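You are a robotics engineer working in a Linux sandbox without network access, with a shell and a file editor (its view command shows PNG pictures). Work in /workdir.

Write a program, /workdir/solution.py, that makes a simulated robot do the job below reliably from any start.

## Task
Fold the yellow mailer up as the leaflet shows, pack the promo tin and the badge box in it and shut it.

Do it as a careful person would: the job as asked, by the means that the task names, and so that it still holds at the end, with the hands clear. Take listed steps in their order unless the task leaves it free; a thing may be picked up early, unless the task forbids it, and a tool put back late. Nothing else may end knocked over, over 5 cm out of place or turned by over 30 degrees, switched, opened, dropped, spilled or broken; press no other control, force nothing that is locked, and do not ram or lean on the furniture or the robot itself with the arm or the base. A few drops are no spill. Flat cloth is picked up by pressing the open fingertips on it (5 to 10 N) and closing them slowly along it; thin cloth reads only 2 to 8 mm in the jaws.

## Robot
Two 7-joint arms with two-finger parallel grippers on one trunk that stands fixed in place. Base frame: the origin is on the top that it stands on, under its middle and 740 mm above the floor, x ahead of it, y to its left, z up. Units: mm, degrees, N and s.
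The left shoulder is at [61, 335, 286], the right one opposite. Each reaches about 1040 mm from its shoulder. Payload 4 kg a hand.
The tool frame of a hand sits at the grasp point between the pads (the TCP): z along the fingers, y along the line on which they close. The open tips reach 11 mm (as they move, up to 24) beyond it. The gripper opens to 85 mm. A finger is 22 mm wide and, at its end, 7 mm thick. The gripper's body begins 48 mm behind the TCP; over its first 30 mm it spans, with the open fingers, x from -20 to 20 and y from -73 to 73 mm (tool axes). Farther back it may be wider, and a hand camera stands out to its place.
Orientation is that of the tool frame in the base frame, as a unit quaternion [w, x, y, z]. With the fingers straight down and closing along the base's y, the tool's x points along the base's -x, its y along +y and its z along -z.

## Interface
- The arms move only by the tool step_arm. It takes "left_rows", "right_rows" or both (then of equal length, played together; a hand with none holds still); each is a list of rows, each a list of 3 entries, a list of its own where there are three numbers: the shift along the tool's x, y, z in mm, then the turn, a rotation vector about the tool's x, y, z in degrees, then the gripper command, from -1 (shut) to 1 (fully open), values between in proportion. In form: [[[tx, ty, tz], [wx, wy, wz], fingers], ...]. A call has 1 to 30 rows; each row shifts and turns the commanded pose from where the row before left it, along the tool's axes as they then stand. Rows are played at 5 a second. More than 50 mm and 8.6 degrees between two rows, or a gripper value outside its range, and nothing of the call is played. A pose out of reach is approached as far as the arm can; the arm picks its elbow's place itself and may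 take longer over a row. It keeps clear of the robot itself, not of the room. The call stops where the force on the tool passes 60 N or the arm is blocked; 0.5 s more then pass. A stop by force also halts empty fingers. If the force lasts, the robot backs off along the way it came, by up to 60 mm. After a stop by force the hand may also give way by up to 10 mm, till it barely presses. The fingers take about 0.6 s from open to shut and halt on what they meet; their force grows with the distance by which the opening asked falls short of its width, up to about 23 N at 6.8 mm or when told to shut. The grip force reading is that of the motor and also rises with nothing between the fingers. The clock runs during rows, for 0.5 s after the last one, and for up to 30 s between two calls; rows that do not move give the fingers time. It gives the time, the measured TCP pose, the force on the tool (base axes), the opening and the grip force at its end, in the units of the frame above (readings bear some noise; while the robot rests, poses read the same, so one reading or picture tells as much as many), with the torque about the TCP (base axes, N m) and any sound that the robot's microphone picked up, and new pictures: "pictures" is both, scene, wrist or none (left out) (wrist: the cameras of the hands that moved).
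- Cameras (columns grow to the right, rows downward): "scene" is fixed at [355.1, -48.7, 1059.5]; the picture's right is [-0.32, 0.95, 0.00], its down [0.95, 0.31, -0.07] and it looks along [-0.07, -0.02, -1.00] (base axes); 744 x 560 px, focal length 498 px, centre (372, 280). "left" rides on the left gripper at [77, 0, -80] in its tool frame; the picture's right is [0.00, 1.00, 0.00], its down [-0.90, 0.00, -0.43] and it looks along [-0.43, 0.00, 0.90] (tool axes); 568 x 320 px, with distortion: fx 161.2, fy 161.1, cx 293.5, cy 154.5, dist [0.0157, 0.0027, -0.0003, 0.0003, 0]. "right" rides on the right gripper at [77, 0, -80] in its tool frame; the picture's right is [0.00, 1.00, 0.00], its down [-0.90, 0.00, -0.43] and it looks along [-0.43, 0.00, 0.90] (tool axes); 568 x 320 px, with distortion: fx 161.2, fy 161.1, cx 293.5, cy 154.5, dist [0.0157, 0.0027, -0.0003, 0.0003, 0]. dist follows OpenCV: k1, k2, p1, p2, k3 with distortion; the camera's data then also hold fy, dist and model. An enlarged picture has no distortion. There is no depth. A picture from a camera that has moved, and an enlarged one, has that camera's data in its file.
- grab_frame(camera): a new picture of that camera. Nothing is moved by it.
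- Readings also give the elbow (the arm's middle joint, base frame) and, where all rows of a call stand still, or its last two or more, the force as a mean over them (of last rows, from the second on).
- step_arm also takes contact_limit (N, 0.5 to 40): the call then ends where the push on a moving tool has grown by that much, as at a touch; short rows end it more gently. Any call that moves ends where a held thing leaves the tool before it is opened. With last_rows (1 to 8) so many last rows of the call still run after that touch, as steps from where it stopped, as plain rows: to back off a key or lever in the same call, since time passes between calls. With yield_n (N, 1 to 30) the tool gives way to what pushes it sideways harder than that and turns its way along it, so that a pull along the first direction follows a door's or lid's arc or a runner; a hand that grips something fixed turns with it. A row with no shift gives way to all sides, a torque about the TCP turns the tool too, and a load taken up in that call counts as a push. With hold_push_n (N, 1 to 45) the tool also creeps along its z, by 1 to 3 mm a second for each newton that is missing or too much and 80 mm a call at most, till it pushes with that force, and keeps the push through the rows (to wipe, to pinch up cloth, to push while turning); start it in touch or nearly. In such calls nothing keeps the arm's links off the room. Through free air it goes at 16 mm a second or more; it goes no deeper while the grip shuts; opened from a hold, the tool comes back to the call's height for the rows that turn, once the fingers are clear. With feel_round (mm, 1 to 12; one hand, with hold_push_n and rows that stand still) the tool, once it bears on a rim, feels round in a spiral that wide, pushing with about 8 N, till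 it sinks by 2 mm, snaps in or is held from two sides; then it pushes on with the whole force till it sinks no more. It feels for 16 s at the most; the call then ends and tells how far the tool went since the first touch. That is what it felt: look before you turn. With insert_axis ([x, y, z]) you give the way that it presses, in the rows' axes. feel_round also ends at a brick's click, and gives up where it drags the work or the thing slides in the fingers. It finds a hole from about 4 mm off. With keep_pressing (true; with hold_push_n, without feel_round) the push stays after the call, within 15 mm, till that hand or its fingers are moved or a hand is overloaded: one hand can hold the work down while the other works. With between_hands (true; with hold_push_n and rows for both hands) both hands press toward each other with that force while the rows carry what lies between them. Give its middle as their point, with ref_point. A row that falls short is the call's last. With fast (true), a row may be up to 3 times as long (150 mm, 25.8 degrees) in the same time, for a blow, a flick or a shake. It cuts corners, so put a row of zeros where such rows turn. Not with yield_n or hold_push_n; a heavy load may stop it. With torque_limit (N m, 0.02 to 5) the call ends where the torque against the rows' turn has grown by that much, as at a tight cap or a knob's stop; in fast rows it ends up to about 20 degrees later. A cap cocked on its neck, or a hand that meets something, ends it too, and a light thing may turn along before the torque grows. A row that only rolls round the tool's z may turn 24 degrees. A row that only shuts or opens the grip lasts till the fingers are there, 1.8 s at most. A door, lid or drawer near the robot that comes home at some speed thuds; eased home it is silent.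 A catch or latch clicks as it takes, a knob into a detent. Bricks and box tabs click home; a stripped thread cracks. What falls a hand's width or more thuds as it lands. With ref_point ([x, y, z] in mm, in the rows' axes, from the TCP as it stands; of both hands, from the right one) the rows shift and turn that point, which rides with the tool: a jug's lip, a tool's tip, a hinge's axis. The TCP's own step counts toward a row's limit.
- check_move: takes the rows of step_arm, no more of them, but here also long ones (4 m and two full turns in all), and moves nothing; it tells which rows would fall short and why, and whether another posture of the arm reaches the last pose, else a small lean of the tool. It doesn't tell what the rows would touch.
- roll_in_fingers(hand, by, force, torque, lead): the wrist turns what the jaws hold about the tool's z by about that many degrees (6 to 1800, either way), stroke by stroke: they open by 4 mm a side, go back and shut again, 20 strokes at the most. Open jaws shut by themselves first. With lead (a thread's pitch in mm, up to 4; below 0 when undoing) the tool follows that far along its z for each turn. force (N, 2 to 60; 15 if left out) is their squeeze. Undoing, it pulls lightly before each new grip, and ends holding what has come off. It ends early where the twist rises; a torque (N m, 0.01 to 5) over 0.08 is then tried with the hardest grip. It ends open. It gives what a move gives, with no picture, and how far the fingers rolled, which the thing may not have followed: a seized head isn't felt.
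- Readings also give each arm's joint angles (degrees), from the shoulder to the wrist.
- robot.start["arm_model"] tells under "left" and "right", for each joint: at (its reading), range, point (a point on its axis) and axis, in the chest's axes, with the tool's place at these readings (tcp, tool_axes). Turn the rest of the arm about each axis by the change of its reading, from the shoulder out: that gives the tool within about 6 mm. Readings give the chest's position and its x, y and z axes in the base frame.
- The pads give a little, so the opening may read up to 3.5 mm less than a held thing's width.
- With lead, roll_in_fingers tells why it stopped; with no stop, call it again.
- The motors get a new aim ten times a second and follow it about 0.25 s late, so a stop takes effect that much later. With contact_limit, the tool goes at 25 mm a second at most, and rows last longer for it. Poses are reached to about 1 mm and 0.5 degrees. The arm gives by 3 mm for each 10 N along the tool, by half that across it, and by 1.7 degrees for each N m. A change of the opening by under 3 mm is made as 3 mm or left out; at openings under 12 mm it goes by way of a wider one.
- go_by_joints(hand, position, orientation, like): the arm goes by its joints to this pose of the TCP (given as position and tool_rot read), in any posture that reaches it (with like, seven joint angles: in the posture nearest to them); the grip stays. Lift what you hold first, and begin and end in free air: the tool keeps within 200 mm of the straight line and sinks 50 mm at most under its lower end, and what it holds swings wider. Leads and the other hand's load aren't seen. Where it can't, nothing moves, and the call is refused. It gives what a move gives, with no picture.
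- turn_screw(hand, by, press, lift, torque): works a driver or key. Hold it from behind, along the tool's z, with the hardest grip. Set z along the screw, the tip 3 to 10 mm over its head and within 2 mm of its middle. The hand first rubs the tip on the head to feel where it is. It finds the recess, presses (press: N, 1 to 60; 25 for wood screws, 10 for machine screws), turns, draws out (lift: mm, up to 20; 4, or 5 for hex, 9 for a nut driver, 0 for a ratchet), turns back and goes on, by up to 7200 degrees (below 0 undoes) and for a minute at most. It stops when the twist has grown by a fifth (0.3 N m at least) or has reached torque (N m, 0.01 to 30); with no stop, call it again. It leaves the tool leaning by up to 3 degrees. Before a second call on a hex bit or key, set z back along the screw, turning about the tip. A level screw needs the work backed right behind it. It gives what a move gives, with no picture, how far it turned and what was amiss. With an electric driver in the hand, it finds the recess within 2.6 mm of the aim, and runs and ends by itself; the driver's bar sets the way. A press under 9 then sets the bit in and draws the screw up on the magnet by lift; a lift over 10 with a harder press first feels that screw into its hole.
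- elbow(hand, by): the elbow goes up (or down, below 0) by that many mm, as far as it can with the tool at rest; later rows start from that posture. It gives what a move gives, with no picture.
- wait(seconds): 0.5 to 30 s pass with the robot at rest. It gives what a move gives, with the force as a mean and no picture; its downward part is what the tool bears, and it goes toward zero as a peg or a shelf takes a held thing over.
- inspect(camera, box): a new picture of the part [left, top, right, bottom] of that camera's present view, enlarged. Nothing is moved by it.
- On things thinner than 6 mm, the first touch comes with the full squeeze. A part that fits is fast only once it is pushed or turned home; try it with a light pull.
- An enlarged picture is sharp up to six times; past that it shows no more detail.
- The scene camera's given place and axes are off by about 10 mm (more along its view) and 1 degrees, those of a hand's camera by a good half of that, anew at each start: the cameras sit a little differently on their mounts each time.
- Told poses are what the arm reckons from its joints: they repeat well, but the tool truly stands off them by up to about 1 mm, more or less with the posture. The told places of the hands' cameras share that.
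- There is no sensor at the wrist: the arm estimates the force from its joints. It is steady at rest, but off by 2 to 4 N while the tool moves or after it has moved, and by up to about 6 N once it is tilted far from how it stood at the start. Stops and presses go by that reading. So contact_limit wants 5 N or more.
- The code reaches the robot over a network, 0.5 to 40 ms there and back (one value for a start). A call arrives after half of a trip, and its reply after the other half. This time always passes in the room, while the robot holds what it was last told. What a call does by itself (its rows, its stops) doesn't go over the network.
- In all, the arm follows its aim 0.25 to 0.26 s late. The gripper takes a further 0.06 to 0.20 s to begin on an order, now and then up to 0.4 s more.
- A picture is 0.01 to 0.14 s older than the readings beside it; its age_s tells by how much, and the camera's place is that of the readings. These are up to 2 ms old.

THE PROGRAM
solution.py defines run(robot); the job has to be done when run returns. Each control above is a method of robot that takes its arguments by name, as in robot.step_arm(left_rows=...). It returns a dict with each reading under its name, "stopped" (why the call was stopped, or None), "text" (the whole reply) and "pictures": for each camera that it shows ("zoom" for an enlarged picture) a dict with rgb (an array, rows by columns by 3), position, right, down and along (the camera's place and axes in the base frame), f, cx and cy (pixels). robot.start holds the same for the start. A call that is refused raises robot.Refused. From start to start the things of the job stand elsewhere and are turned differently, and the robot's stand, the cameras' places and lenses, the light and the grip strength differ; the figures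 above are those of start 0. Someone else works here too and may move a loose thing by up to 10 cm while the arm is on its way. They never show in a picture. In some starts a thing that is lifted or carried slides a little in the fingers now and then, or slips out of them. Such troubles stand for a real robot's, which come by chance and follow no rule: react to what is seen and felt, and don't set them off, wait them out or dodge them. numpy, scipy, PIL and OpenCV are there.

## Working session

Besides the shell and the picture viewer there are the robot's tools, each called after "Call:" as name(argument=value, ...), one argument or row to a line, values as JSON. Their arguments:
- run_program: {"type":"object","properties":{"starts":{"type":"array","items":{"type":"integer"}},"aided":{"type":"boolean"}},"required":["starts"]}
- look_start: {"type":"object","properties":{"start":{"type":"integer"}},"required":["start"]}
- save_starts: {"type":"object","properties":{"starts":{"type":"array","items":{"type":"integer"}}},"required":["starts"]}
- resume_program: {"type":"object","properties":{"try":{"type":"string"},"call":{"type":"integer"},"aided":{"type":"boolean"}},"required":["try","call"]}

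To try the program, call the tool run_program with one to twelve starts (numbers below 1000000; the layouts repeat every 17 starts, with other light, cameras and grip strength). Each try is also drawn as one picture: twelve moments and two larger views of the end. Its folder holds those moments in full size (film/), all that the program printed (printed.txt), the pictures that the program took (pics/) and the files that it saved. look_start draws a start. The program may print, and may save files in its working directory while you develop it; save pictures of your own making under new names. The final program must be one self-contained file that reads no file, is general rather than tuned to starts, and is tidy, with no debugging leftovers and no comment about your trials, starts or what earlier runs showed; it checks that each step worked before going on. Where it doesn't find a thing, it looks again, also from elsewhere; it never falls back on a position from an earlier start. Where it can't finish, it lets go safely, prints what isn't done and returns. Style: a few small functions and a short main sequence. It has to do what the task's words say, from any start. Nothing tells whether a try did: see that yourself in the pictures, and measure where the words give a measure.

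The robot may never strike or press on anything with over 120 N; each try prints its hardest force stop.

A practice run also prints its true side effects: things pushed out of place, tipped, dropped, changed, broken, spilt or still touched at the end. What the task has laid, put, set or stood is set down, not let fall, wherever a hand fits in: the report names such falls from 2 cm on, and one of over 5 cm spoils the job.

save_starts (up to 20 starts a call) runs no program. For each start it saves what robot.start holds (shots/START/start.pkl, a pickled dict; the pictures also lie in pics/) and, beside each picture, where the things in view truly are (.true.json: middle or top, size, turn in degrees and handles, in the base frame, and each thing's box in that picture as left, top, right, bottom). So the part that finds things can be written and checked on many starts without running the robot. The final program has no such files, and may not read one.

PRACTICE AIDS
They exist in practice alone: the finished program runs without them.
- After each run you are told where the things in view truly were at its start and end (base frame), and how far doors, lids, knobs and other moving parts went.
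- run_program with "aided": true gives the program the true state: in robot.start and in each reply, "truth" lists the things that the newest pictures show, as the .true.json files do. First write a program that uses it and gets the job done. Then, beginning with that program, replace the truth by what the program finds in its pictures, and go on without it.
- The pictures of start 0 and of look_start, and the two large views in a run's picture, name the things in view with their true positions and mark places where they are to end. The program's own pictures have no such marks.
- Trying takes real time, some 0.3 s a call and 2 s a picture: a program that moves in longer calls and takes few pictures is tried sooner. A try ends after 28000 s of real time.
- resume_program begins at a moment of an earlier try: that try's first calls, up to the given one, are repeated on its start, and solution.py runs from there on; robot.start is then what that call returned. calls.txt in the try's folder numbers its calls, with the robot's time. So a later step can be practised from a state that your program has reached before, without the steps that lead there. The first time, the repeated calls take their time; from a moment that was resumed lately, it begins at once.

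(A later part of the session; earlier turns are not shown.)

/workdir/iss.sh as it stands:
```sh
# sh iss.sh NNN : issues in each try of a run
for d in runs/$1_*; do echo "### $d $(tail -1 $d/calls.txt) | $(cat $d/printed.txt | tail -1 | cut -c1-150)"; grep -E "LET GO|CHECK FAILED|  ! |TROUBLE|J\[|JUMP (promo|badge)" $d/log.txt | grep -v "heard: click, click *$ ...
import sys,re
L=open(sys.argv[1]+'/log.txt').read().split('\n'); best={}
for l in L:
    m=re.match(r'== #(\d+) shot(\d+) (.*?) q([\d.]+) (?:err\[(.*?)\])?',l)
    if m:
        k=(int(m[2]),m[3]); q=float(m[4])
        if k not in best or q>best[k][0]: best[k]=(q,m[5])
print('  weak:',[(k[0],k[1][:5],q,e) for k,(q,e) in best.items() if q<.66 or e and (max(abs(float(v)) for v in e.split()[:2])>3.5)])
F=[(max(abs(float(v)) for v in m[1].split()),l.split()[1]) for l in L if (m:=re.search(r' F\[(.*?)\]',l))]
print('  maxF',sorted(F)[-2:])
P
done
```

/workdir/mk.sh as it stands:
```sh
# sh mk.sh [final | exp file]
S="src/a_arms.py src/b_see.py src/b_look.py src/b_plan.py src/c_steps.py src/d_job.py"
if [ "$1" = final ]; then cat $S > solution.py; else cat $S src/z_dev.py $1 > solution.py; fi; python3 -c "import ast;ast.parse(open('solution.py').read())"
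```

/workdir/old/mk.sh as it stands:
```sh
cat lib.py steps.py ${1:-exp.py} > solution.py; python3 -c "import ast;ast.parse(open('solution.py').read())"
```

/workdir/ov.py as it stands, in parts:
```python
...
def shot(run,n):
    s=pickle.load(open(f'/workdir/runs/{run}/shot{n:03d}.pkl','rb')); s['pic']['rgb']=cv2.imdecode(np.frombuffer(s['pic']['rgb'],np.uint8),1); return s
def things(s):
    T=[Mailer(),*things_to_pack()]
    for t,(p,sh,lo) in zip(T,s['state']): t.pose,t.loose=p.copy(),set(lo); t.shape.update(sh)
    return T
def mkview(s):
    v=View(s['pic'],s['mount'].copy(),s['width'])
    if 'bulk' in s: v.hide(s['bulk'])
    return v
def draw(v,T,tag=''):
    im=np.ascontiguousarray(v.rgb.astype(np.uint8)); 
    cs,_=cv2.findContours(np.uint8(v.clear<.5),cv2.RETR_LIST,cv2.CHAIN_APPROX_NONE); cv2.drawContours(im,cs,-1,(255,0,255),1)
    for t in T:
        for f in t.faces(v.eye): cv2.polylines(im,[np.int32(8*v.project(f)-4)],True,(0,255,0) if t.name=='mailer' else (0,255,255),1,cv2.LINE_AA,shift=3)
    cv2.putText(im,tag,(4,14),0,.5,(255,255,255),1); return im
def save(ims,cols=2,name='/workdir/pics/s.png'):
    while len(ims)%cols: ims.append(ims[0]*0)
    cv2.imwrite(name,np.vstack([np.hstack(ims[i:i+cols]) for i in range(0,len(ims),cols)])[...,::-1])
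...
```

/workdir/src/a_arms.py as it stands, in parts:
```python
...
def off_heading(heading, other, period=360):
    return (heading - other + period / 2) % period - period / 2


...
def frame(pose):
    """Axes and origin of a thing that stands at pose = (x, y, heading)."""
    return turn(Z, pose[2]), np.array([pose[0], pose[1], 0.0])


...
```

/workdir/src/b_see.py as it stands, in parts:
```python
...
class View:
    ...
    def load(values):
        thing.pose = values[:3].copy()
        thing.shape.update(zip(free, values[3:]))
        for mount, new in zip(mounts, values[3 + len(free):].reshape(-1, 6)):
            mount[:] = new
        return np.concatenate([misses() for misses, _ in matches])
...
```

Call:
run_program(
  starts=[34,35,36,39,41,43],
  aided=true,
)

```text
start 34: the program ran to its end; ended at 743 s after 342 calls; force stops 0; side effects: none; picture: runs/055_start34/film.png
truly, at the start (base frame, mm): yellow mailer middle [261.0, -49.0, 2.0], turned 74.0 degrees; promo tin middle [220.0, 252.0, 10.0], turned -65.0 degrees; yellow mailer inside top [257.0, -48.0, 3.0], turned 74.0 degrees; badge box middle [319.0, -318.0, 10.0], turned 88.0 degrees; yellow mailer right front ear middle [379.0, 38.0, 2.0], turned to -0.0 degrees (shut 90.0, open 0.0); yellow mailer right inner wall middle [315.0, 137.0, 2.0], turned to 0.0 degrees (shut 90.0, open 0.0); yellow mailer right wall top middle [305.0, 105.0, 2.0], turned to 0.0 degrees (shut 90.0, open 0.0); yellow mailer right outer wall middle [296.0, 71.0, 2.0], turned to -0.0 degrees (shut 90.0, open 0.0); yellow mailer front wall middle [348.0, -74.0, 2.0], turned to 0.0 degrees (shut 90.0, open 0.0); yellow mailer right back ear middle [207.0, 87.0, 2.0], turned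 to 0.0 degrees (shut 90.0, open 0.0); yellow mailer left front ear middle [315.0, -185.0, 2.0], turned to -0.0 degrees (shut 90.0, open 0.0); yellow mailer back wall middle [174.0, -24.0, 2.0], turned to -0.0 degrees (shut 90.0, open 0.0); yellow mailer right lid wing middle [117.0, 102.0, 2.0], turned to 0.0 degrees (shut 90.0, open 0.0); green patch lead middle [293.0, 390.0, 3.0]; yellow mailer left outer wall middle [226.0, -169.0, 2.0], turned to -0.0 degrees (shut 90.0, open 0.0); yellow mailer left inner wall middle [207.0, -236.0, 2.0], turned to 0.0 degrees (shut 90.0, open 0.0)
truly, at the end (base frame, mm): yellow mailer middle [339.0, 1.0, 2.0], turned -91.0 degrees; promo tin middle [339.0, 46.0, 13.0], turned 87.0 degrees; yellow mailer inside top [343.0, 1.0, 3.0], turned -91.0 degrees; badge box middle [340.0, -46.0, 13.0], turned -91.0 degrees; yellow mailer right wall top middle [337.0, -89.0, 64.0], turned to 91.9 degrees (shut 90.0, open 0.0); yellow mailer left wall top middle [341.0, 92.0, 64.0], turned to 92.5 degrees (shut 90.0, open 0.0); yellow mailer right outer wall middle [337.0, -92.0, 33.0], turned to 89.6 degrees (shut 90.0, open 0.0); yellow mailer left outer wall middle [341.0, 95.0, 33.0], turned to 89.6 degrees (shut 90.0, open 0.0); yellow mailer right lid wing middle [338.0, -80.0, 39.0], turned to 91.2 degrees (shut 90.0, open 0.0); yellow mailer right back ear middle [369.0, -89.0, 31.0], turned to 89.5 degrees (shut 90.0, open 0.0); yellow mailer left lid wing middle [342.0, 83.0, 39.0], turned to 91.4 degrees (shut 90.0, open 0.0); yellow mailer right inner wall middle [337.0, -85.0, 33.0], turned to 87.4 degrees (shut 90.0, open 0.0); yellow mailer left inner wall middle [341.0, 88.0, 33.0], turned to 86.8 degrees (shut 90.0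, open 0.0); yellow mailer lid middle [340.0, 1.0, 62.0], turned to 91.2 degrees (shut 90.0, open 0.0); green patch lead middle [293.0, 390.0, 3.0]; yellow mailer back wall middle [398.0, 0.0, 33.0], turned to 91.0 degrees (shut 90.0, open 0.0)
truly, parts that move: yellow mailer right front ear turns from 90 (shut) to 0 (open) degrees: -0 at the start, -0 to 171.5 on the way, 89.5 at the end; yellow mailer right inner wall turns from 90 (shut) to 0 (open) degrees: 0 at the start, 0 to 109.6 on the way, 87.4 at the end; yellow mailer right wall top turns from 90 (shut) to 0 (open) degrees: 0 at the start, 0 to 94 on the way, 91.9 at the end; yellow mailer right outer wall turns from 90 (shut) to 0 (open) degrees: -0 at the start, -0.1 to 105 on the way, 89.6 at the end; yellow mailer front wall turns from 90 (shut) to 0 (open) degrees: 0 at the start, 0 to 112.9 on the way, 89.3 at the end; yellow mailer right back ear turns from 90 (shut) to 0 (open) degrees: 0 at the start, 0 to 162.4 on the way, 89.5 at the end; yellow mailer left front ear turns from 90 (shut) to 0 (open) degrees: -0 at the start, -0 to 171.9 on the way, 89.5 at the end; yellow mailer back wall turns from 90 (shut) to 0 (open) degrees: -0 at the start, -0.3 to 107.5 on the way, 91 at the end
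The mailer is folded, packed and shut.

start 35: the program ran to its end; ended at 728 s after 328 calls; force stops 0; side effects: none; picture: runs/055_start35/film.png
truly, at the start (base frame, mm): yellow mailer middle [256.0, -76.0, 2.0], turned 85.0 degrees; promo tin middle [302.0, 264.0, 10.0], turned -86.0 degrees; yellow mailer inside top [252.0, -76.0, 3.0], turned 85.0 degrees; badge box middle [233.0, -392.0, 10.0], turned -118.0 degrees; yellow mailer right front ear middle [354.0, 32.0, 2.0], turned to -0.0 degrees (shut 90.0, open 0.0); yellow mailer right inner wall middle [272.0, 117.0, 2.0], turned to 0.0 degrees (shut 90.0, open 0.0); yellow mailer right wall top middle [269.0, 83.0, 2.0], turned to 0.0 degrees (shut 90.0, open 0.0); yellow mailer right outer wall middle [266.0, 48.0, 2.0], turned to -0.0 degrees (shut 90.0, open 0.0); yellow mailer front wall middle [345.0, -84.0, 2.0], turned to 0.0 degrees (shut 90.0, open 0.0); yellow mailer left front ear middle [335.0, -200.0, 2.0], turned to -0.0 degrees (shut 90.0, open 0.0); yellow mailer right back ear middle [177.0, 47.0, 2.0], turned to 0.0 degrees (shut 90.0, open 0.0); yellow mailer left inner wall middle [239.0, -270.0, 2.0], turned to 0.0 degrees (shut 90.0, open 0.0); yellow mailer left wall top middle [242.0, -236.0, 2.0], turned to 0.0 degrees (shut 90.0, open 0.0); yellow mailer left outer wall middle [245.0, -201.0, 2.0], turned to -0.0 degrees (shut 90.0, open 0.0); green patch lead middle [293.0, 390.0, 3.0]; yellow mailer back wall middle [165.0, -69.0, 2.0], turned to -0.0 degrees (shut 90.0, open 0.0)
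truly, at the end (base frame, mm): yellow mailer middle [332.0, -60.0, 2.0], turned -89.0 degrees; promo tin middle [328.0, -17.0, 13.0], turned 91.0 degrees; yellow mailer inside top [336.0, -59.0, 3.0], turned -89.0 degrees; badge box middle [333.0, -104.0, 13.0], turned 91.0 degrees; yellow mailer left wall top middle [330.0, 31.0, 64.0], turned to 92.4 degrees (shut 90.0, open 0.0); yellow mailer right wall top middle [334.0, -150.0, 64.0], turned to 92.2 degrees (shut 90.0, open 0.0); yellow mailer left outer wall middle [330.0, 34.0, 33.0], turned to 89.6 degrees (shut 90.0, open 0.0); yellow mailer right outer wall middle [334.0, -153.0, 33.0], turned to 89.6 degrees (shut 90.0, open 0.0); yellow mailer left lid wing middle [331.0, 22.0, 39.0], turned to 91.4 degrees (shut 90.0, open 0.0); yellow mailer left inner wall middle [330.0, 27.0, 33.0], turned to 86.9 degrees (shut 90.0, open 0.0); yellow mailer right lid wing middle [334.0, -141.0, 39.0], turned to 91.7 degrees (shut 90.0, open 0.0); yellow mailer right back ear middle [366.0, -149.0, 31.0], turned to 89.5 degrees (shut 90.0, open 0.0); yellow mailer right inner wall middle [333.0, -146.0, 33.0], turned to 87.2 degrees (shut 90.0, open 0.0); yellow mailer lid middle [332.0, -60.0, 62.0], turned to 91.1 degrees (shut 90.0, open 0.0); yellow mailer back wall middle [390.0, -58.0, 33.0], turned to 91.1 degrees (shut 90.0, open 0.0); yellow mailer tuck flap middle [275.0, -61.0, 32.0], turned to 88.5 degrees (shut 90.0, open 0.0)
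truly, parts that move: yellow mailer right front ear turns from 90 (shut) to 0 (open) degrees: -0 at the start, -0 to 171.1 on the way, 89.5 at the end; yellow mailer right inner wall turns from 90 (shut) to 0 (open) degrees: 0 at the start, 0 to 110.5 on the way, 87.2 at the end; yellow mailer right wall top turns from 90 (shut) to 0 (open) degrees: 0 at the start, -0.2 to 94 on the way, 92.2 at the end; yellow mailer right outer wall turns from 90 (shut) to 0 (open) degrees: -0 at the start, -0.1 to 104.6 on the way, 89.6 at the end; yellow mailer front wall turns from 90 (shut) to 0 (open) degrees: 0 at the start, 0 to 115.9 on the way, 89.3 at the end; yellow mailer left front ear turns from 90 (shut) to 0 (open) degrees: -0 at the start, -0 to 171.9 on the way, 89.5 at the end; yellow mailer right back ear turns from 90 (shut) to 0 (open) degrees: 0 at the start, 0 to 162.4 on the way, 89.5 at the end; yellow mailer left inner wall turns from 90 (shut) to 0 (open) degrees: 0 at the start, 0 to 108.9 on the way, 86.9 at the end
The mailer is folded, packed and shut.

start 36: the program ran to its end; ended at 750 s after 344 calls; force stops 0; side effects: none; picture: runs/055_start36/film.png
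truly, at the start (base frame, mm): yellow mailer middle [219.0, -54.0, 2.0], turned 86.0 degrees; promo tin middle [182.0, 254.0, 10.0], turned -111.0 degrees; yellow mailer inside top [215.0, -54.0, 3.0], turned 86.0 degrees; badge box middle [271.0, -344.0, 10.0], turned -126.0 degrees; yellow mailer right front ear middle [316.0, 56.0, 2.0], turned to -0.0 degrees (shut 90.0, open 0.0); yellow mailer front wall middle [309.0, -60.0, 2.0], turned to 0.0 degrees (shut 90.0, open 0.0); yellow mailer left front ear middle [299.0, -176.0, 2.0], turned to -0.0 degrees (shut 90.0, open 0.0)
truly, at the end (base frame, mm): yellow mailer middle [291.0, -26.0, 2.0], turned -86.0 degrees; promo tin middle [289.0, 15.0, 13.0], turned 93.0 degrees; yellow mailer inside top [295.0, -26.0, 3.0], turned -86.0 degrees; badge box middle [291.0, -70.0, 13.0], turned 94.0 degrees; yellow mailer left wall top middle [285.0, 64.0, 64.0], turned to 93.2 degrees (shut 90.0, open 0.0); yellow mailer right wall top middle [296.0, -116.0, 64.0], turned to 92.7 degrees (shut 90.0, open 0.0); yellow mailer left outer wall middle [285.0, 68.0, 33.0], turned to 89.6 degrees (shut 90.0, open 0.0); yellow mailer left lid wing middle [286.0, 56.0, 39.0], turned to 91.2 degrees (shut 90.0, open 0.0); yellow mailer right outer wall middle [296.0, -119.0, 33.0], turned to 89.6 degrees (shut 90.0, open 0.0); yellow mailer left inner wall middle [285.0, 60.0, 33.0], turned to 86.1 degrees (shut 90.0, open 0.0); yellow mailer right lid wing middle [296.0, -107.0, 39.0], turned to 91.8 degrees (shut 90.0, open 0.0); yellow mailer right back ear middle [328.0, -114.0, 31.0], turned to 89.5 degrees (shut 90.0, open 0.0); yellow mailer right inner wall middle [296.0, -112.0, 33.0], turned to 86.6 degrees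 (shut 90.0, open 0.0); yellow mailer lid middle [291.0, -26.0, 62.0], turned to 91.2 degrees (shut 90.0, open 0.0); yellow mailer back wall middle [349.0, -22.0, 33.0], turned to 91.0 degrees (shut 90.0, open 0.0); yellow mailer tuck flap middle [234.0, -29.0, 32.0], turned to 88.4 degrees (shut 90.0, open 0.0)
truly, parts that move: yellow mailer right front ear turns from 90 (shut) to 0 (open) degrees: -0 at the start, -0 to 172 on the way, 89.5 at the end; yellow mailer front wall turns from 90 (shut) to 0 (open) degrees: 0 at the start, 0 to 114.2 on the way, 89.3 at the end; yellow mailer left front ear turns from 90 (shut) to 0 (open) degrees: -0 at the start, -0 to 172 on the way, 89.5 at the end; yellow mailer right inner wall turns from 90 (shut) to 0 (open) degrees: 0 at the start, 0 to 103.4 on the way, 86.6 at the end; yellow mailer right wall top turns from 90 (shut) to 0 (open) degrees: 0 at the start, -0.1 to 94.1 on the way, 92.7 at the end; yellow mailer right outer wall turns from 90 (shut) to 0 (open) degrees: -0 at the start, -0.1 to 104.2 on the way, 89.6 at the end; yellow mailer right back ear turns from 90 (shut) to 0 (open) degrees: 0 at the start, 0 to 161.7 on the way, 89.5 at the end; yellow mailer left inner wall turns from 90 (shut) to 0 (open) degrees: 0 at the start, 0 to 99.2 on the way, 86.1 at the end
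The mailer is folded, packed and shut.

start 39: the program ran to its end; ended at 734 s after 333 calls; force stops 0; side effects: none; picture: runs/055_start39/film.png
truly, at the start (base frame, mm): yellow mailer middle [248.0, -22.0, 2.0], turned 120.0 degrees; promo tin middle [170.0, 276.0, 10.0], turned 146.0 degrees; yellow mailer inside top [244.0, -24.0, 3.0], turned 120.0 degrees; badge box middle [253.0, -335.0, 10.0], turned -91.0 degrees; yellow mailer left inner wall middle [346.0, -189.0, 2.0], turned to 0.0 degrees (shut 90.0, open 0.0); yellow mailer left wall top middle [328.0, -159.0, 2.0], turned to 0.0 degrees (shut 90.0, open 0.0); yellow mailer front wall middle [326.0, 24.0, 2.0], turned to 0.0 degrees (shut 90.0, open 0.0); yellow mailer left front ear middle [383.0, -77.0, 2.0], turned to -0.0 degrees (shut 90.0, open 0.0); yellow mailer left outer wall middle [311.0, -129.0, 2.0], turned to -0.0 degrees (shut 90.0, open 0.0); yellow mailer right front ear middle [266.0, 124.0, 2.0], turned to -0.0 degrees (shut 90.0, open 0.0); yellow mailer left back ear middle [229.0, -167.0, 2.0], turned to 0.0 degrees (shut 90.0, open 0.0); yellow mailer right outer wall middle [185.0, 86.0, 2.0], turned to -0.0 degrees (shut 90.0, open 0.0); yellow mailer right wall top middle [167.0, 116.0, 2.0], turned to 0.0 degrees (shut 90.0, open 0.0); yellow mailer right inner wall middle [150.0, 146.0, 2.0], turned to 0.0 degrees (shut 90.0, open 0.0); yellow mailer left lid wing middle [146.0, -203.0, 2.0], turned to 0.0 degrees (shut 90.0, open 0.0); yellow mailer back wall middle [169.0, -67.0, 2.0], turned to -0.0 degrees (shut 90.0, open 0.0)
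truly, at the end (base frame, mm): yellow mailer middle [335.0, 12.0, 2.0], turned -90.0 degrees; promo tin middle [335.0, 60.0, 13.0], turned -91.0 degrees; yellow mailer inside top [339.0, 12.0, 3.0], turned -90.0 degrees; badge box middle [336.0, -30.0, 13.0], turned 91.0 degrees; yellow mailer left wall top middle [335.0, 103.0, 65.0], turned to 89.3 degrees (shut 90.0, open 0.0); yellow mailer right wall top middle [335.0, -78.0, 64.0], turned to 92.8 degrees (shut 90.0, open 0.0); yellow mailer left outer wall middle [335.0, 106.0, 33.0], turned to 89.6 degrees (shut 90.0, open 0.0); yellow mailer right outer wall middle [335.0, -81.0, 33.0], turned to 89.6 degrees (shut 90.0, open 0.0); yellow mailer left lid wing middle [336.0, 94.0, 39.0], turned to 91.8 degrees (shut 90.0, open 0.0); yellow mailer left inner wall middle [335.0, 99.0, 34.0], turned to 90.0 degrees (shut 90.0, open 0.0); yellow mailer right lid wing middle [336.0, -69.0, 39.0], turned to 91.1 degrees (shut 90.0, open 0.0); yellow mailer right back ear middle [368.0, -78.0, 31.0], turned to 89.5 degrees (shut 90.0, open 0.0); yellow mailer right inner wall middle [335.0, -74.0, 33.0], turned to 86.5 degrees (shut 90.0, open 0.0); yellow mailer lid middle [336.0, 12.0, 62.0], turned to 91.2 degrees (shut 90.0, open 0.0); green patch lead middle [293.0, 390.0, 3.0]; yellow mailer back wall middle [394.0, 12.0, 33.0], turned to 91.0 degrees (shut 90.0, open 0.0)
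truly, parts that move: yellow mailer left inner wall turns from 90 (shut) to 0 (open) degrees: 0 at the start, 0 to 108.8 on the way, 90 at the end; yellow mailer left wall top turns from 90 (shut) to 0 (open) degrees: 0 at the start, 0 to 90.8 on the way, 89.3 at the end; yellow mailer front wall turns from 90 (shut) to 0 (open) degrees: 0 at the start, 0 to 115.7 on the way, 89.3 at the end; yellow mailer left front ear turns from 90 (shut) to 0 (open) degrees: -0 at the start, -0 to 172 on the way, 89.5 at the end; yellow mailer left outer wall turns from 90 (shut) to 0 (open) degrees: -0 at the start, -0 to 104.6 on the way, 89.6 at the end; yellow mailer right front ear turns from 90 (shut) to 0 (open) degrees: -0 at the start, -0 to 172 on the way, 89.5 at the end; yellow mailer left back ear turns from 90 (shut) to 0 (open) degrees: 0 at the start, 0 to 162.2 on the way, 89.5 at the end; yellow mailer right outer wall turns from 90 (shut) to 0 (open) degrees: -0 at the start, -0.1 to 106 on the way, 89.6 at the end
The mailer is folded, packed and shut.

start 41: the program ran to its end; ended at 716 s after 318 calls; force stops 0; side effects: none; picture: runs/055_start41/film.png
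truly, at the start (base frame, mm): yellow mailer middle [266.0, -89.0, 2.0], turned 76.0 degrees; promo tin middle [197.0, 239.0, 10.0], turned -144.0 degrees; yellow mailer inside top [262.0, -88.0, 3.0], turned 76.0 degrees; badge box middle [243.0, -353.0, 10.0], turned -19.0 degrees; yellow mailer left front ear middle [324.0, -223.0, 2.0], turned to -0.0 degrees (shut 90.0, open 0.0); yellow mailer right front ear middle [381.0, 2.0, 2.0], turned to -0.0 degrees (shut 90.0, open 0.0); yellow mailer left inner wall middle [218.0, -277.0, 2.0], turned to 0.0 degrees (shut 90.0, open 0.0); yellow mailer left wall top middle [226.0, -244.0, 2.0], turned to 0.0 degrees (shut 90.0, open 0.0); yellow mailer front wall middle [353.0, -111.0, 2.0], turned to 0.0 degrees (shut 90.0, open 0.0); yellow mailer left outer wall middle [235.0, -210.0, 2.0], turned to -0.0 degrees (shut 90.0, open 0.0); yellow mailer right inner wall middle [313.0, 99.0, 2.0], turned to 0.0 degrees (shut 90.0, open 0.0); yellow mailer right wall top middle [305.0, 66.0, 2.0], turned to 0.0 degrees (shut 90.0, open 0.0); yellow mailer right outer wall middle [296.0, 32.0, 2.0], turned to -0.0 degrees (shut 90.0, open 0.0)
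truly, at the end (base frame, mm): yellow mailer middle [331.0, -15.0, 2.0], turned -88.0 degrees; promo tin middle [327.0, 28.0, 13.0], turned 91.0 degrees; yellow mailer inside top [335.0, -15.0, 3.0], turned -88.0 degrees; badge box middle [330.0, -59.0, 13.0], turned 92.0 degrees; yellow mailer left wall top middle [328.0, 75.0, 64.0], turned to 91.4 degrees (shut 90.0, open 0.0); yellow mailer right wall top middle [333.0, -106.0, 64.0], turned to 91.7 degrees (shut 90.0, open 0.0); yellow mailer right outer wall middle [333.0, -109.0, 33.0], turned to 89.6 degrees (shut 90.0, open 0.0); yellow mailer left outer wall middle [328.0, 78.0, 33.0], turned to 89.6 degrees (shut 90.0, open 0.0); yellow mailer right lid wing middle [333.0, -97.0, 39.0], turned to 91.0 degrees (shut 90.0, open 0.0); yellow mailer left lid wing middle [329.0, 66.0, 39.0], turned to 91.5 degrees (shut 90.0, open 0.0); yellow mailer right back ear middle [365.0, -105.0, 31.0], turned to 89.5 degrees (shut 90.0, open 0.0); yellow mailer right inner wall middle [333.0, -102.0, 33.0], turned to 87.7 degrees (shut 90.0, open 0.0); yellow mailer left inner wall middle [328.0, 71.0, 33.0], turned to 87.9 degrees (shut 90.0, open 0.0); yellow mailer left front ear middle [295.0, 74.0, 32.0], turned to 89.5 degrees (shut 90.0, open 0.0); yellow mailer lid middle [331.0, -15.0, 62.0], turned to 91.2 degrees (shut 90.0, open 0.0); yellow mailer back wall middle [389.0, -14.0, 33.0], turned to 91.0 degrees (shut 90.0, open 0.0)
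truly, parts that move: yellow mailer left front ear turns from 90 (shut) to 0 (open) degrees: -0 at the start, -0 to 172 on the way, 89.5 at the end; yellow mailer right front ear turns from 90 (shut) to 0 (open) degrees: -0 at the start, -0 to 171.9 on the way, 89.5 at the end; yellow mailer left inner wall turns from 90 (shut) to 0 (open) degrees: 0 at the start, 0 to 108.6 on the way, 87.9 at the end; yellow mailer left wall top turns from 90 (shut) to 0 (open) degrees: 0 at the start, 0 to 93.6 on the way, 91.4 at the end; yellow mailer front wall turns from 90 (shut) to 0 (open) degrees: 0 at the start, 0 to 117.9 on the way, 89.3 at the end; yellow mailer left outer wall turns from 90 (shut) to 0 (open) degrees: -0 at the start, -0 to 104.9 on the way, 89.6 at the end; yellow mailer right inner wall turns from 90 (shut) to 0 (open) degrees: 0 at the start, 0 to 109.4 on the way, 87.7 at the end; yellow mailer right wall top turns from 90 (shut) to 0 (open) degrees: 0 at the start, 0 to 94 on the way, 91.7 at the end
The mailer is folded, packed and shut.

start 43: the program ran to its end; ended at 844 s after 384 calls; force stops 0; side effects: none; picture: runs/055_start43/film.png
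truly, at the start (base frame, mm): yellow mailer middle [297.0, -85.0, 2.0], turned 108.0 degrees; promo tin middle [273.0, 237.0, 10.0], turned 92.0 degrees; yellow mailer inside top [293.0, -86.0, 3.0], turned 108.0 degrees; badge box middle [195.0, -328.0, 10.0], turned -4.0 degrees; yellow mailer left inner wall middle [356.0, -270.0, 2.0], turned to 0.0 degrees (shut 90.0, open 0.0); yellow mailer right front ear middle [347.0, 53.0, 2.0], turned to -0.0 degrees (shut 90.0, open 0.0); yellow mailer left wall top middle [345.0, -238.0, 2.0], turned to 0.0 degrees (shut 90.0, open 0.0); yellow mailer left front ear middle [417.0, -169.0, 2.0], turned to -0.0 degrees (shut 90.0, open 0.0); yellow mailer left outer wall middle [335.0, -204.0, 2.0], turned to -0.0 degrees (shut 90.0, open 0.0); yellow mailer front wall middle [383.0, -58.0, 2.0], turned to 0.0 degrees (shut 90.0, open 0.0); yellow mailer right outer wall middle [260.0, 34.0, 2.0], turned to -0.0 degrees (shut 90.0, open 0.0); yellow mailer right wall top middle [249.0, 67.0, 2.0], turned to 0.0 degrees (shut 90.0, open 0.0); yellow mailer right inner wall middle [239.0, 100.0, 2.0], turned to 0.0 degrees (shut 90.0, open 0.0); yellow mailer left back ear middle [247.0, -223.0, 2.0], turned to 0.0 degrees (shut 90.0, open 0.0); yellow mailer right back ear middle [177.0, -1.0, 2.0], turned to 0.0 degrees (shut 90.0, open 0.0); yellow mailer left lid wing middle [157.0, -240.0, 2.0], turned to 0.0 degrees (shut 90.0, open 0.0)
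truly, at the end (base frame, mm): yellow mailer middle [335.0, -82.0, 2.0], turned -87.0 degrees; promo tin middle [333.0, -39.0, 13.0], turned -87.0 degrees; yellow mailer inside top [339.0, -82.0, 3.0], turned -87.0 degrees; badge box middle [337.0, -125.0, 13.0], turned 95.0 degrees; yellow mailer right wall top middle [339.0, -172.0, 64.0], turned to 91.3 degrees (shut 90.0, open 0.0); yellow mailer left wall top middle [331.0, 8.0, 64.0], turned to 93.1 degrees (shut 90.0, open 0.0); yellow mailer right outer wall middle [339.0, -175.0, 33.0], turned to 89.6 degrees (shut 90.0, open 0.0); yellow mailer left outer wall middle [331.0, 11.0, 33.0], turned to 89.6 degrees (shut 90.0, open 0.0); yellow mailer right lid wing middle [340.0, -163.0, 39.0], turned to 93.2 degrees (shut 90.0, open 0.0); yellow mailer left lid wing middle [332.0, -1.0, 39.0], turned to 91.2 degrees (shut 90.0, open 0.0); yellow mailer right back ear middle [371.0, -170.0, 31.0], turned to 89.5 degrees (shut 90.0, open 0.0); yellow mailer right inner wall middle [339.0, -168.0, 33.0], turned to 88.1 degrees (shut 90.0, open 0.0); yellow mailer left inner wall middle [331.0, 4.0, 33.0], turned to 86.2 degrees (shut 90.0, open 0.0); yellow mailer lid middle [335.0, -82.0, 62.0], turned to 91.2 degrees (shut 90.0, open 0.0); yellow mailer back wall middle [393.0, -79.0, 33.0], turned to 91.0 degrees (shut 90.0, open 0.0); yellow mailer tuck flap middle [279.0, -85.0, 32.0], turned to 88.4 degrees (shut 90.0, open 0.0)
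truly, parts that move: yellow mailer left inner wall turns from 90 (shut) to 0 (open) degrees: 0 at the start, 0 to 106.4 on the way, 86.2 at the end; yellow mailer right front ear turns from 90 (shut) to 0 (open) degrees: -0 at the start, -0 to 171.3 on the way, 89.5 at the end; yellow mailer left wall top turns from 90 (shut) to 0 (open) degrees: 0 at the start, -0.4 to 94 on the way, 93.1 at the end; yellow mailer left front ear turns from 90 (shut) to 0 (open) degrees: -0 at the start, -0 to 171.8 on the way, 89.5 at the end; yellow mailer left outer wall turns from 90 (shut) to 0 (open) degrees: -0 at the start, -0.1 to 105.2 on the way, 89.6 at the end; yellow mailer front wall turns from 90 (shut) to 0 (open) degrees: 0 at the start, 0 to 112.9 on the way, 89.3 at the end; yellow mailer right outer wall turns from 90 (shut) to 0 (open) degrees: -0 at the start, -0.1 to 105.2 on the way, 89.6 at the end; yellow mailer right wall top turns from 90 (shut) to 0 (open) degrees: 0 at the start, 0 to 94 on the way, 91.3 at the end
The mailer is folded, packed and shut.
```

```bash
cd /workdir; sh mk.sh final; cp solution.py old/solution_055.py; sh mk.sh
sed -i 's/grep -v "heard: click, click \*\$"/grep -v "heard: click, click *$\\|fold_back_wall.*J\\[\\|hold+.*J\\[\\|fold_tuck.*J\\["/' iss.sh; sh iss.sh 055 170 12; grep -h inhand runs/055_*/log.txt | cut -c1-90
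```

```text
### runs/055_start34 342 743.4 s grab_frame | The mailer is folded, packed and shut.
   ! t529.9 stopped in row 18 (right hand): the held thing left the tool; the commanded pose is now the measured one 
#248 carry+4 R[47.4 257.7 27.4] F[0.7 -1.9 0.7]  TROUBLE  
LET GO Trouble('the right hand was stopped in row 18 (right hand): the held thing left the tool; the commanded pose is now the measured one')
CHECK FAILED
   ! t708.9 stopped in row 19 (right hand): the held thing left the tool; the commanded pose is now the measured one 
   ! t711.5 stopped in row 9 (right hand): the held thing left the tool; the commanded pose is now the measured one 
  weak: [(7, 'maile', 0.92, '4.4 0.9 0.8'), (9, 'maile', 0.88, '-0.7 -4.5 -0.2'), (39, 'badge', 0.0, '109.6 326.4 44.0')]
  maxF [(35.1, 'hold+8'), (40.2, 'hold+8')]
### runs/055_start35 328 728.1 s grab_frame | The mailer is folded, packed and shut.
   ! t335.9 stopped in row 5 (left hand): the held thing left the tool; the commanded pose is now the measured one 
   ! t696.6 stopped in row 26 (right hand): the held thing left the tool; the commanded pose is now the measured one 
#325 park+3 R[-20.0 219.7 198.3] F[-0.7 0.5 0.0] (22)  M[0,-2,2|-1|0] J[-10, 9, -22, 115, 4, 60, 168]
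  weak: [(33, 'promo', 0.98, '5.2 -1.5 -0.3')]
  maxF [(36.6, 'hold+8'), (39.3, 'hold+8')]
### runs/055_start36 344 750.4 s grab_frame | The mailer is folded, packed and shut.
   ! t387.3 stopped in row 16 (right hand): the held thing left the tool; the commanded pose is now the measured one 
   JUMP promo tin [182.0, 254.0, 10.0] -111.0 -> [156.0, 199.0, 10.0] -96.0
   ! t483.3 stopped in row 11 (left hand): the held thing left the tool; the commanded pose is now the measured one 
#222 carry+4 L[46.6 256.1 29.1] F[-0.3 0.8 0.8] w18.1  TROUBLE M[-3,-1,2|-0|0] 
LET GO Trouble('the left hand was stopped in row 11 (left hand): the held thing left the tool; the commanded pose is now the measured one')
CHECK FAILED
   ! t715.7 stopped in row 27 (right hand): the held thing left the tool; the commanded pose is now the measured one 
   ! t716.5 stopped in row 1 (right hand): the held thing left the tool; the commanded pose is now the measured one 
  weak: [(7, 'maile', 0.78, '9.1 -4.5 1.0'), (8, 'maile', 0.7, '10.0 -6.6 1.0'), (9, 'maile', 0.96, '-4.0 -0.2 -0.2'), (22, 'maile', 0.92, '-2.2 -4.3 0.7'), (23, 'maile', 0.95, '-3.9 -3.8 0.5'), (24, 'maile', 0.72, '-4.7 -0.8 -0.5'), (30, 'maile', 0.77, '-3.7 -1.9 -0.2'), (33, 'promo', 0.0, '15.3 -320.9 -12.0'), (45, 'maile', 0.83, '-3.9 -2.1 -0.2'), (47, 'maile', 0.87, '-3.2 -4.1 0.5'), (56, 'maile', 0.88, '-2.8 -3.7 0.8')]
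  maxF [(38.1, 'hold+8'), (44.3, 'hold+8')]
### runs/055_start39 333 733.9 s grab_frame | The mailer is folded, packed and shut.
   ! t704.0 stopped in row 27 (right hand): the held thing left the tool; the commanded pose is now the measured one 
  weak: [(35, 'promo', 0.98, '6.0 -0.8 -0.1')]
  maxF [(42.4, 'roll_side+10'), (44.1, 'hold+8')]
### runs/055_start41 318 716.1 s grab_frame | The mailer is folded, packed and shut.
   ! t685.8 stopped in row 26 (right hand): the held thing left the tool; the commanded pose is now the measured one 
  weak: [(33, 'promo', 0.98, '3.6 -0.3 0.2')]
  maxF [(40.8, 'roll_side+10'), (41.8, 'roll_side+10')]
### runs/055_start43 384 843.7 s grab_frame | The mailer is folded, packed and shut.
   ! t87.7 stopped in row 3 (right hand): the held thing left the tool; the commanded pose is now the measured one 
CHECK FAILED
   ! t751.0 stopped in row 27 (right hand): the held thing left the tool; the commanded pose is now the measured one 
#358 park+3 R[-21.2 220.0 197.7] F[-0.5 0.0 0.2] (18)   J[-28, 11, -39, 114, 8, 59, 169]
CHECK FAILED
#381 park+3 R[-20.0 219.6 197.6] F[1.7 -1.5 -1.1] (22)   J[-15, 9, -23, 115, 4, 59, 172]
  weak: [(25, 'maile', 0.56, '1.1 1.0 1.1')]
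  maxF [(36.8, 'hold+8'), (39.1, 'hold+8')]
== #230 shot29 promo tin q1.00 inhand[-4.0 2.2 0.7] height-2 pitch1
== #266 shot43 badge box q1.00 inhand[-1.9 -1.1 1.1] height-0 pitch-0
== #229 shot29 promo tin q0.97 inhand[-0.7 1.3 0.2] height-1 pitch0
== #250 shot37 badge box q1.00 inhand[0.0 -0.7 0.7] height-1 pitch-0
== #242 shot38 promo tin q1.00 inhand[0.6 1.1 0.9] height-1 pitch1
== #263 shot46 badge box q1.00 inhand[-0.8 1.1 0.3] height-0 pitch-0
== #237 shot31 promo tin q0.84 inhand[3.7 -0.3 -2.3] height-2 pitch-3
== #258 shot39 badge box q1.00 inhand[5.9 -1.7 0.5] height-0 pitch0
== #224 shot29 promo tin q1.00 inhand[0.1 0.6 -0.3] height-3 pitch1
== #244 shot37 badge box q1.00 inhand[0.6 0.1 0.6] height-1 pitch-1
== #256 shot30 promo tin q1.00 inhand[0.9 1.6 -0.3] height1 pitch1
== #285 shot40 badge box q1.00 inhand[0.5 -1.0 1.3] height0 pitch-0
```

```bash
cd /workdir && python3 - <<'EOF'
from ov import *
import glob
for d in sorted(glob.glob('runs/055_*')):
    o=[]; last=None
    for f in sorted(glob.glob(d+'/shot*.pkl')):
        s=pickle.load(open(f,'rb')); T=s['truth']
        if 'yellow mailer' not in s['seen']: continue
        m=T['yellow mailer']; A,c=frame((*m['centre'][:2],m['yaw']-90)); cur=[]
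        if abs(off_heading(m['yaw']-90,180))>20: continue
        for n in ('promo tin','badge box'):
            p=(np.array(T[n]['centre'])-c)@A
            if abs(p[0])<60 and abs(p[1])<90 and p[2]<20: cur.append(f"{n[0]}({p[0]:.0f},{p[1]:.0f},{off_heading(T[n]['yaw'],m['yaw'],180):.0f})")
        if cur and cur!=last and s['tag']=='look': o.append(f[-7:-4]+''.join(cur)); last=cur
    print(d[-2:],' '.join(o[:3]+o[-1:]))
EOF
grep -n "click\|seat_tabs\|roll_side+1[01]" runs/055_start39/log.txt | cut -c1-130
echo; sed -n 13,40p runs/055_start43/log.txt | cut -c1-140
```

```text
34 030p(1,-44,-2) 044p(1,-44,-2)b(-2,47,0) 049p(1,-43,-2)b(-2,48,0) 054p(1,-45,-2)b(-2,47,0)
35 030p(2,-43,0) 038p(2,-43,0)b(-0,44,0) 042p(2,-43,0)b(-0,45,0) 048p(3,-43,0)b(-0,44,0)
36 039p(-1,-40,-1) 047p(-1,-40,-1)b(3,44,0) 051p(-1,-41,-1)b(3,43,0) 057p(-1,-41,-1)b(3,44,0)
39 032p(-0,-48,-1) 040p(-0,-48,-1)b(-2,41,1) 045p(0,-47,-2)b(-0,42,0) 050p(-0,-48,-1)b(-1,42,1)
41 030p(2,-44,-1) 038p(2,-44,-1)b(3,44,0) 043p(2,-43,-1)b(3,44,0) 047p(2,-43,-1)b(3,44,0)
43 031p(-0,-43,1) 041p(-0,-43,1)b(0,43,2) 046p(-0,-43,1)b(0,44,2) 053p(-0,-43,0)b(0,43,2)
140:   ! t394.1  heard: click, click
141:#181 roll_side+10 R[11.4 88.3 10.3] F[1.8 4.4 34.5] w9.4 (7)  riw=98 rwt=82 M[1,-1,2|0|0] 
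142:#182 roll_side+11 R[12.2 73.7 91.4] F[-0.7 1.1 -0.7] w50.3 (7)   
143:#183 seat_tabs+3 R[9.8 89.1 70.6] F[-1.5 -0.2 0.5] (7)   
144:#187 seat_tabs+4 R[9.8 87.4 65.5] F[-1.7 1.9 34.4] (6) bear True riw=87 rwt=94 M[0,-2,2|0|0] 
160:   ! t453.3  heard: click, click
161:#207 roll_side+10 L[10.6 88.5 11.7] F[6.1 -0.8 42.4] w9.4 (35)  liw=98 lwt=82 
162:#208 roll_side+11 L[11.3 75.2 90.4] F[-0.1 0.3 -0.1] w49.9 (36)   
163:#209 seat_tabs+3 L[9.5 90.4 70.6] F[-0.1 1.0 -0.2] (36)   
164:#213 seat_tabs+4 L[9.8 89.3 65.6] F[1.1 2.2 34.1] (35) bear True liw=90 lwt=91 

CHECKPOINT 16 fold
#18 hold+7 L[-29.7 14.8 7.7] F[-0.3 -1.0 -0.5]   M[-2,0,2|0|0] 
#23 hold+8 L[-29.5 14.5 2.0] F[0.0 2.4 39.1]  bear True M[-2,0,2|0|0] 
== #24 shot6 mailer q1.00 err[0.8 -0.9 -0.1]
#25 fold_front_wall+3 R[113.6 26.3 3.2] F[-0.3 0.9 2.0] w30.1 (41)   
#30 fold_front_wall+3 R[113.7 26.1 -0.3] F[-0.3 1.9 5.9] w30.4 (41) bear True  
#35 fold_front_wall+3 R[104.0 26.9 0.5] F[17.5 3.2 1.0] w32.0 (41) bear True  
   ! t87.7 stopped in row 3 (right hand): the held thing left the tool; the commanded pose is now the measured one 
#37 fold_front_wall+4 R[79.4 24.7 36.9] F[0.5 0.9 -0.4] w30.4 (42)  M[-4,1,2|-1|0] 
#38 fold_front_wall+5 R[118.2 26.0 10.9] F[2.1 -0.2 2.5] w30.4 (42)  M[-4,1,2|-1|0] 
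#39 fold_front_wall+9 R[19.8 25.3 56.7] F[2.0 0.9 -0.3] w30.4 (42)  M[-4,1,2|-1|0] 
#40 fold_front_wall+10 R[75.0 26.4 45.1] F[-0.3 -0.1 1.2] w30.4 (42)  M[-4,1,2|-1|0] 
#41 fold_front_wall+11 R[94.9 25.2 65.9] F[0.8 0.6 0.5] w30.4 (41)  M[-4,1,2|-1|0] 
#42 park+3 R[30.8 236.3 249.5] F[0.6 0.4 0.3] (41)  M[-4,1,2|-1|0] 
== #43 shot7 mailer q1.00 err[0.6 -0.9 0.1] fw-0
CHECK FAILED
#44 fold_front_wall+3 R[113.1 25.3 4.2] F[-0.9 2.9 2.0] w30.1 (41)   
#49 fold_front_wall+3 R[113.4 25.4 -0.3] F[0.9 0.7 3.0] w30.1 (41) bear False  
#56 fold_front_wall+3 R[101.9 27.2 1.2] F[18.4 1.6 -1.1] w34.0 (42) bear False M[-2,1,2|-1|0] 
#57 fold_front_wall+4 R[89.1 26.9 38.4] F[16.2 4.7 4.0] w33.7 (42)  fw=38 M[-2,1,2|-1|0] 
#58 fold_front_wall+5 R[118.8 26.0 10.7] F[0.7 0.5 3.6] w30.1 (42)  fw=14 M[-2,1,2|-1|0] 
#59 fold_front_wall+9 R[22.4 25.5 56.2] F[4.6 0.6 -0.7] w31.1 (42)  fw=113 M[-2,1,2|-1|0] 
#60 fold_front_wall+10 R[74.9 25.7 44.8] F[0.4 -2.0 1.2] w30.1 (42)  fw=56 M[-2,1,2|-1|0] 
#61 fold_front_wall+11 R[95.6 26.0 65.2] F[1.5 1.6 -0.3] w30.1 (42)  M[-2,1,2|-1|0] 
#62 park+3 R[38.8 235.5 250.0] F[1.3 -0.4 -0.5] (42)  M[-2,1,2|-1|0] 
== #63 shot8 mailer q0.99 err[1.0 -0.8 0.4] fw56
CHECKPOINT 63 fold_front_and_back
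#64 release+3 L[-30.0 15.4 149.6] F[0.3 -1.4 -0.7]   M[-2,1,2|-0|0] 
```

```bash
cd /workdir && awk '/CHECKPOINT.*shut/{p=1} p' runs/055_start43/log.txt | cut -c1-150 | head -42; echo; awk '/CHECKPOINT.*shut/{p=1} p' runs/055_start41/log.txt | grep lower_lid | cut -c1-130; echo; grep "==" runs/055_start36/log.txt | head -12 | cut -c1-100
```

```text
CHECKPOINT 334 shut
#335 release+3 R[72.6 198.2 135.2] F[-0.4 -0.2 -0.2]    
#336 park+3 R[-20.2 217.9 203.0] F[0.9 -1.1 0.0]    
#337 hold+7 L[4.4 87.5 77.4] F[-3.0 0.3 -1.7]    J[-54, 113, -59, 133, -25, -1, 153]
#341 hold+8 L[5.0 88.6 76.8] F[-4.9 0.8 22.5]  bear True  J[-55, 114, -58, 131, -23, 2, 153]
== #342 shot50 mailer q0.84 err[-0.5 -0.5 0.2] llw93 rlw95 lid-4 tf43/54
#344 lower_lid+13 R[-28.9 -2.2 152.8] F[0.5 1.2 1.5] w85.1 (23)   
#345 lower_lid+14 R[55.4 -1.8 137.6] F[-3.4 0.1 3.4] w85.1 (22)  lid=46 
   ! t751.0 stopped in row 27 (right hand): the held thing left the tool; the commanded pose is now the measured one 
#347 lower_lid+15 R[24.0 -2.1 82.2] F[6.6 2.4 26.5] w62.5 (18)  lid=62 tf=98 
#348 lower_lid+18 R[62.6 -0.3 59.1] F[-2.9 2.0 10.1] w76.3 (18)  lid=86 tf=45 
#354 lower_lid+19 R[59.9 -0.6 55.4] F[-3.6 4.3 16.1] w78.8 (18) bear True tf=40 
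#355 lower_lid+20 R[63.8 -0.2 59.3] F[-1.1 0.8 1.7] w75.2 (18)   
#356 lower_lid+21 R[63.6 0.0 149.5] F[-1.2 1.3 -0.6] w74.9 (18)  lid=54 tf=44 
#358 park+3 R[-21.2 220.0 197.7] F[-0.5 0.0 0.2] (18)   J[-28, 11, -39, 114, 8, 59, 169]
#359 release+3 L[5.3 169.5 121.6] F[-2.4 0.2 -1.9]    
#360 park+3 L[-21.0 219.4 199.7] F[-0.2 0.2 -1.6]    
== #361 shot51 mailer q0.80 err[-0.1 -0.8 -0.3] llw93 rlw95 lid54 tf47
CHECK FAILED
#362 hold+7 L[5.3 88.4 79.7] F[-3.0 0.4 -1.3]    
#367 hold+8 L[5.4 87.8 76.5] F[-3.4 0.7 22.3]  bear True  J[-54, 113, -58, 130, -17, 4, 145]
== #368 shot52 mailer q0.81 err[0.1 -1.0 -0.7] llw94 rlw95 lid54 tf47
#370 lower_lid+13 R[-31.6 -0.3 149.5] F[0.9 -0.0 1.9] w85.1 (22)   
#371 lower_lid+14 R[52.4 -0.1 131.1] F[-2.1 -0.0 1.0] w85.1 (22)   
#372 lower_lid+15 R[23.3 -0.2 72.4] F[2.3 -0.5 3.8] w58.9 (22)  lid=75 tf=99 
#373 lower_lid+18 R[63.9 0.0 55.8] F[-0.4 0.1 3.5] w76.0 (22)  lid=89 rwt=91 tf=90 
#377 lower_lid+19 R[62.8 -0.1 52.0] F[-1.4 0.8 9.3] w76.9 (22) bear True  
#378 lower_lid+20 R[63.8 -0.1 59.5] F[-0.4 2.9 -1.5] w75.6 (22)   
#379 lower_lid+21 R[63.4 0.0 148.8] F[-0.2 0.9 -1.6] w75.6 (22)   
#381 park+3 R[-20.0 219.6 197.6] F[1.7 -1.5 -1.1] (22)   J[-15, 9, -23, 115, 4, 59, 172]
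#382 release+3 L[4.7 169.9 121.1] F[-2.7 1.4 -2.7]    
#383 park+3 L[-21.1 220.0 199.0] F[-0.5 -0.1 -0.8]    
== #384 shot53 mailer q0.85 err[0.1 -0.8 -0.1] llw94 rlw95 lid83 tf95

#301 lower_lid+13 R[-31.4 -0.9 150.4] F[-1.3 0.2 -0.9] w84.8 (25)  M[-1,-2,2|1|0] 
#302 lower_lid+14 R[52.7 -1.8 132.6] F[-1.7 1.7 3.3] w85.1 (25)  bw=91 lid=46 M[-1,-2,2|1|0] 
#304 lower_lid+15 R[23.8 -1.6 75.0] F[1.7 -0.4 2.8] w58.4 (21)  lid=68 tf=105 M[0,-2,2|1|0] 
#305 lower_lid+18 R[63.9 0.2 56.9] F[-0.7 1.5 2.0] w75.5 (21)  lid=88 tf=91 M[0,-2,2|1|0] 
#311 lower_lid+19 R[62.2 -0.1 51.7] F[-0.8 3.6 8.5] w76.5 (21) bear True lid=91 tf=88 M[0,-2,2|1|0] 
#312 lower_lid+20 R[63.2 -0.1 57.6] F[0.9 0.7 -1.2] w75.2 (21)  M[0,-2,2|1|0] 
#313 lower_lid+21 R[63.9 0.0 150.3] F[0.7 -0.4 -1.3] w75.2 (21)  M[0,-2,2|1|0] 

== #16 shot5 mailer q0.48 err[-0.2 -3.3 -0.1]
== #16 shot5 mailer q0.49 err[-0.1 -3.4 -0.1]
== #16 shot5 mailer q0.92 err[-1.3 -1.2 0.2]
== #16 shot5 promo tin q0.99 err[-2.8 -0.8 -0.5]
== #16 shot5 badge box q0.88 err[0.3 -0.7 2.0]
== #21 shot6 mailer q0.90 err[0.3 -3.4 0.2]
== #39 shot7 mailer q0.78 err[9.1 -4.5 1.0] fw63/57
== #39 shot7 mailer q0.77 err[9.1 -4.6 1.0] fw63/57
== #44 shot8 mailer q0.70 err[10.0 -6.6 1.0] fw64/57
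== #54 shot9 mailer q0.96 err[-4.0 -0.2 -0.2] fw57
== #56 shot11 mailer q0.94 err[-2.7 -1.5 -0.1] fw56
== #61 shot12 mailer q0.98 err[-2.3 -2.3 -0.0] fw56
```

```bash
cd /workdir && python3 - <<'EOF'
from ov import *
ims=[]
def truth_state(s,M):
    m=s['truth']['yellow mailer']; M.pose=np.array([*m['centre'][:2],m['yaw']-90.])
    for k in M.shape:
        n=k if isinstance(k,str) else ('right ' if k[1]>0 else 'left ')+k[0].replace('wing','lid wing')
        if 'now' in s['truth'].get(n,{}): M.shape[k]=s['truth'][n]['now']
for run,n in (('055_start36',7),('055_start36',8),('055_start43',51),('055_start43',53)):
    s=shot(run,n); M=things(s)[0]; truth_state(s,M); ims.append(draw(mkview(s),[M],f"{run} {n} {s['tag']} {s['hand']} TRUE state")); print(s['mount'].round(2))
save(ims)
EOF
```

```text
[-3.   -0.01  4.42 -0.38 -0.04  0.06]
[-3.   -0.01  4.42 -0.38 -0.04  0.06]
[ 3.02 10.8   5.07  0.03 -0.33 -0.17]
[ 3.02 10.8   5.07  0.03 -0.33 -0.17]
```

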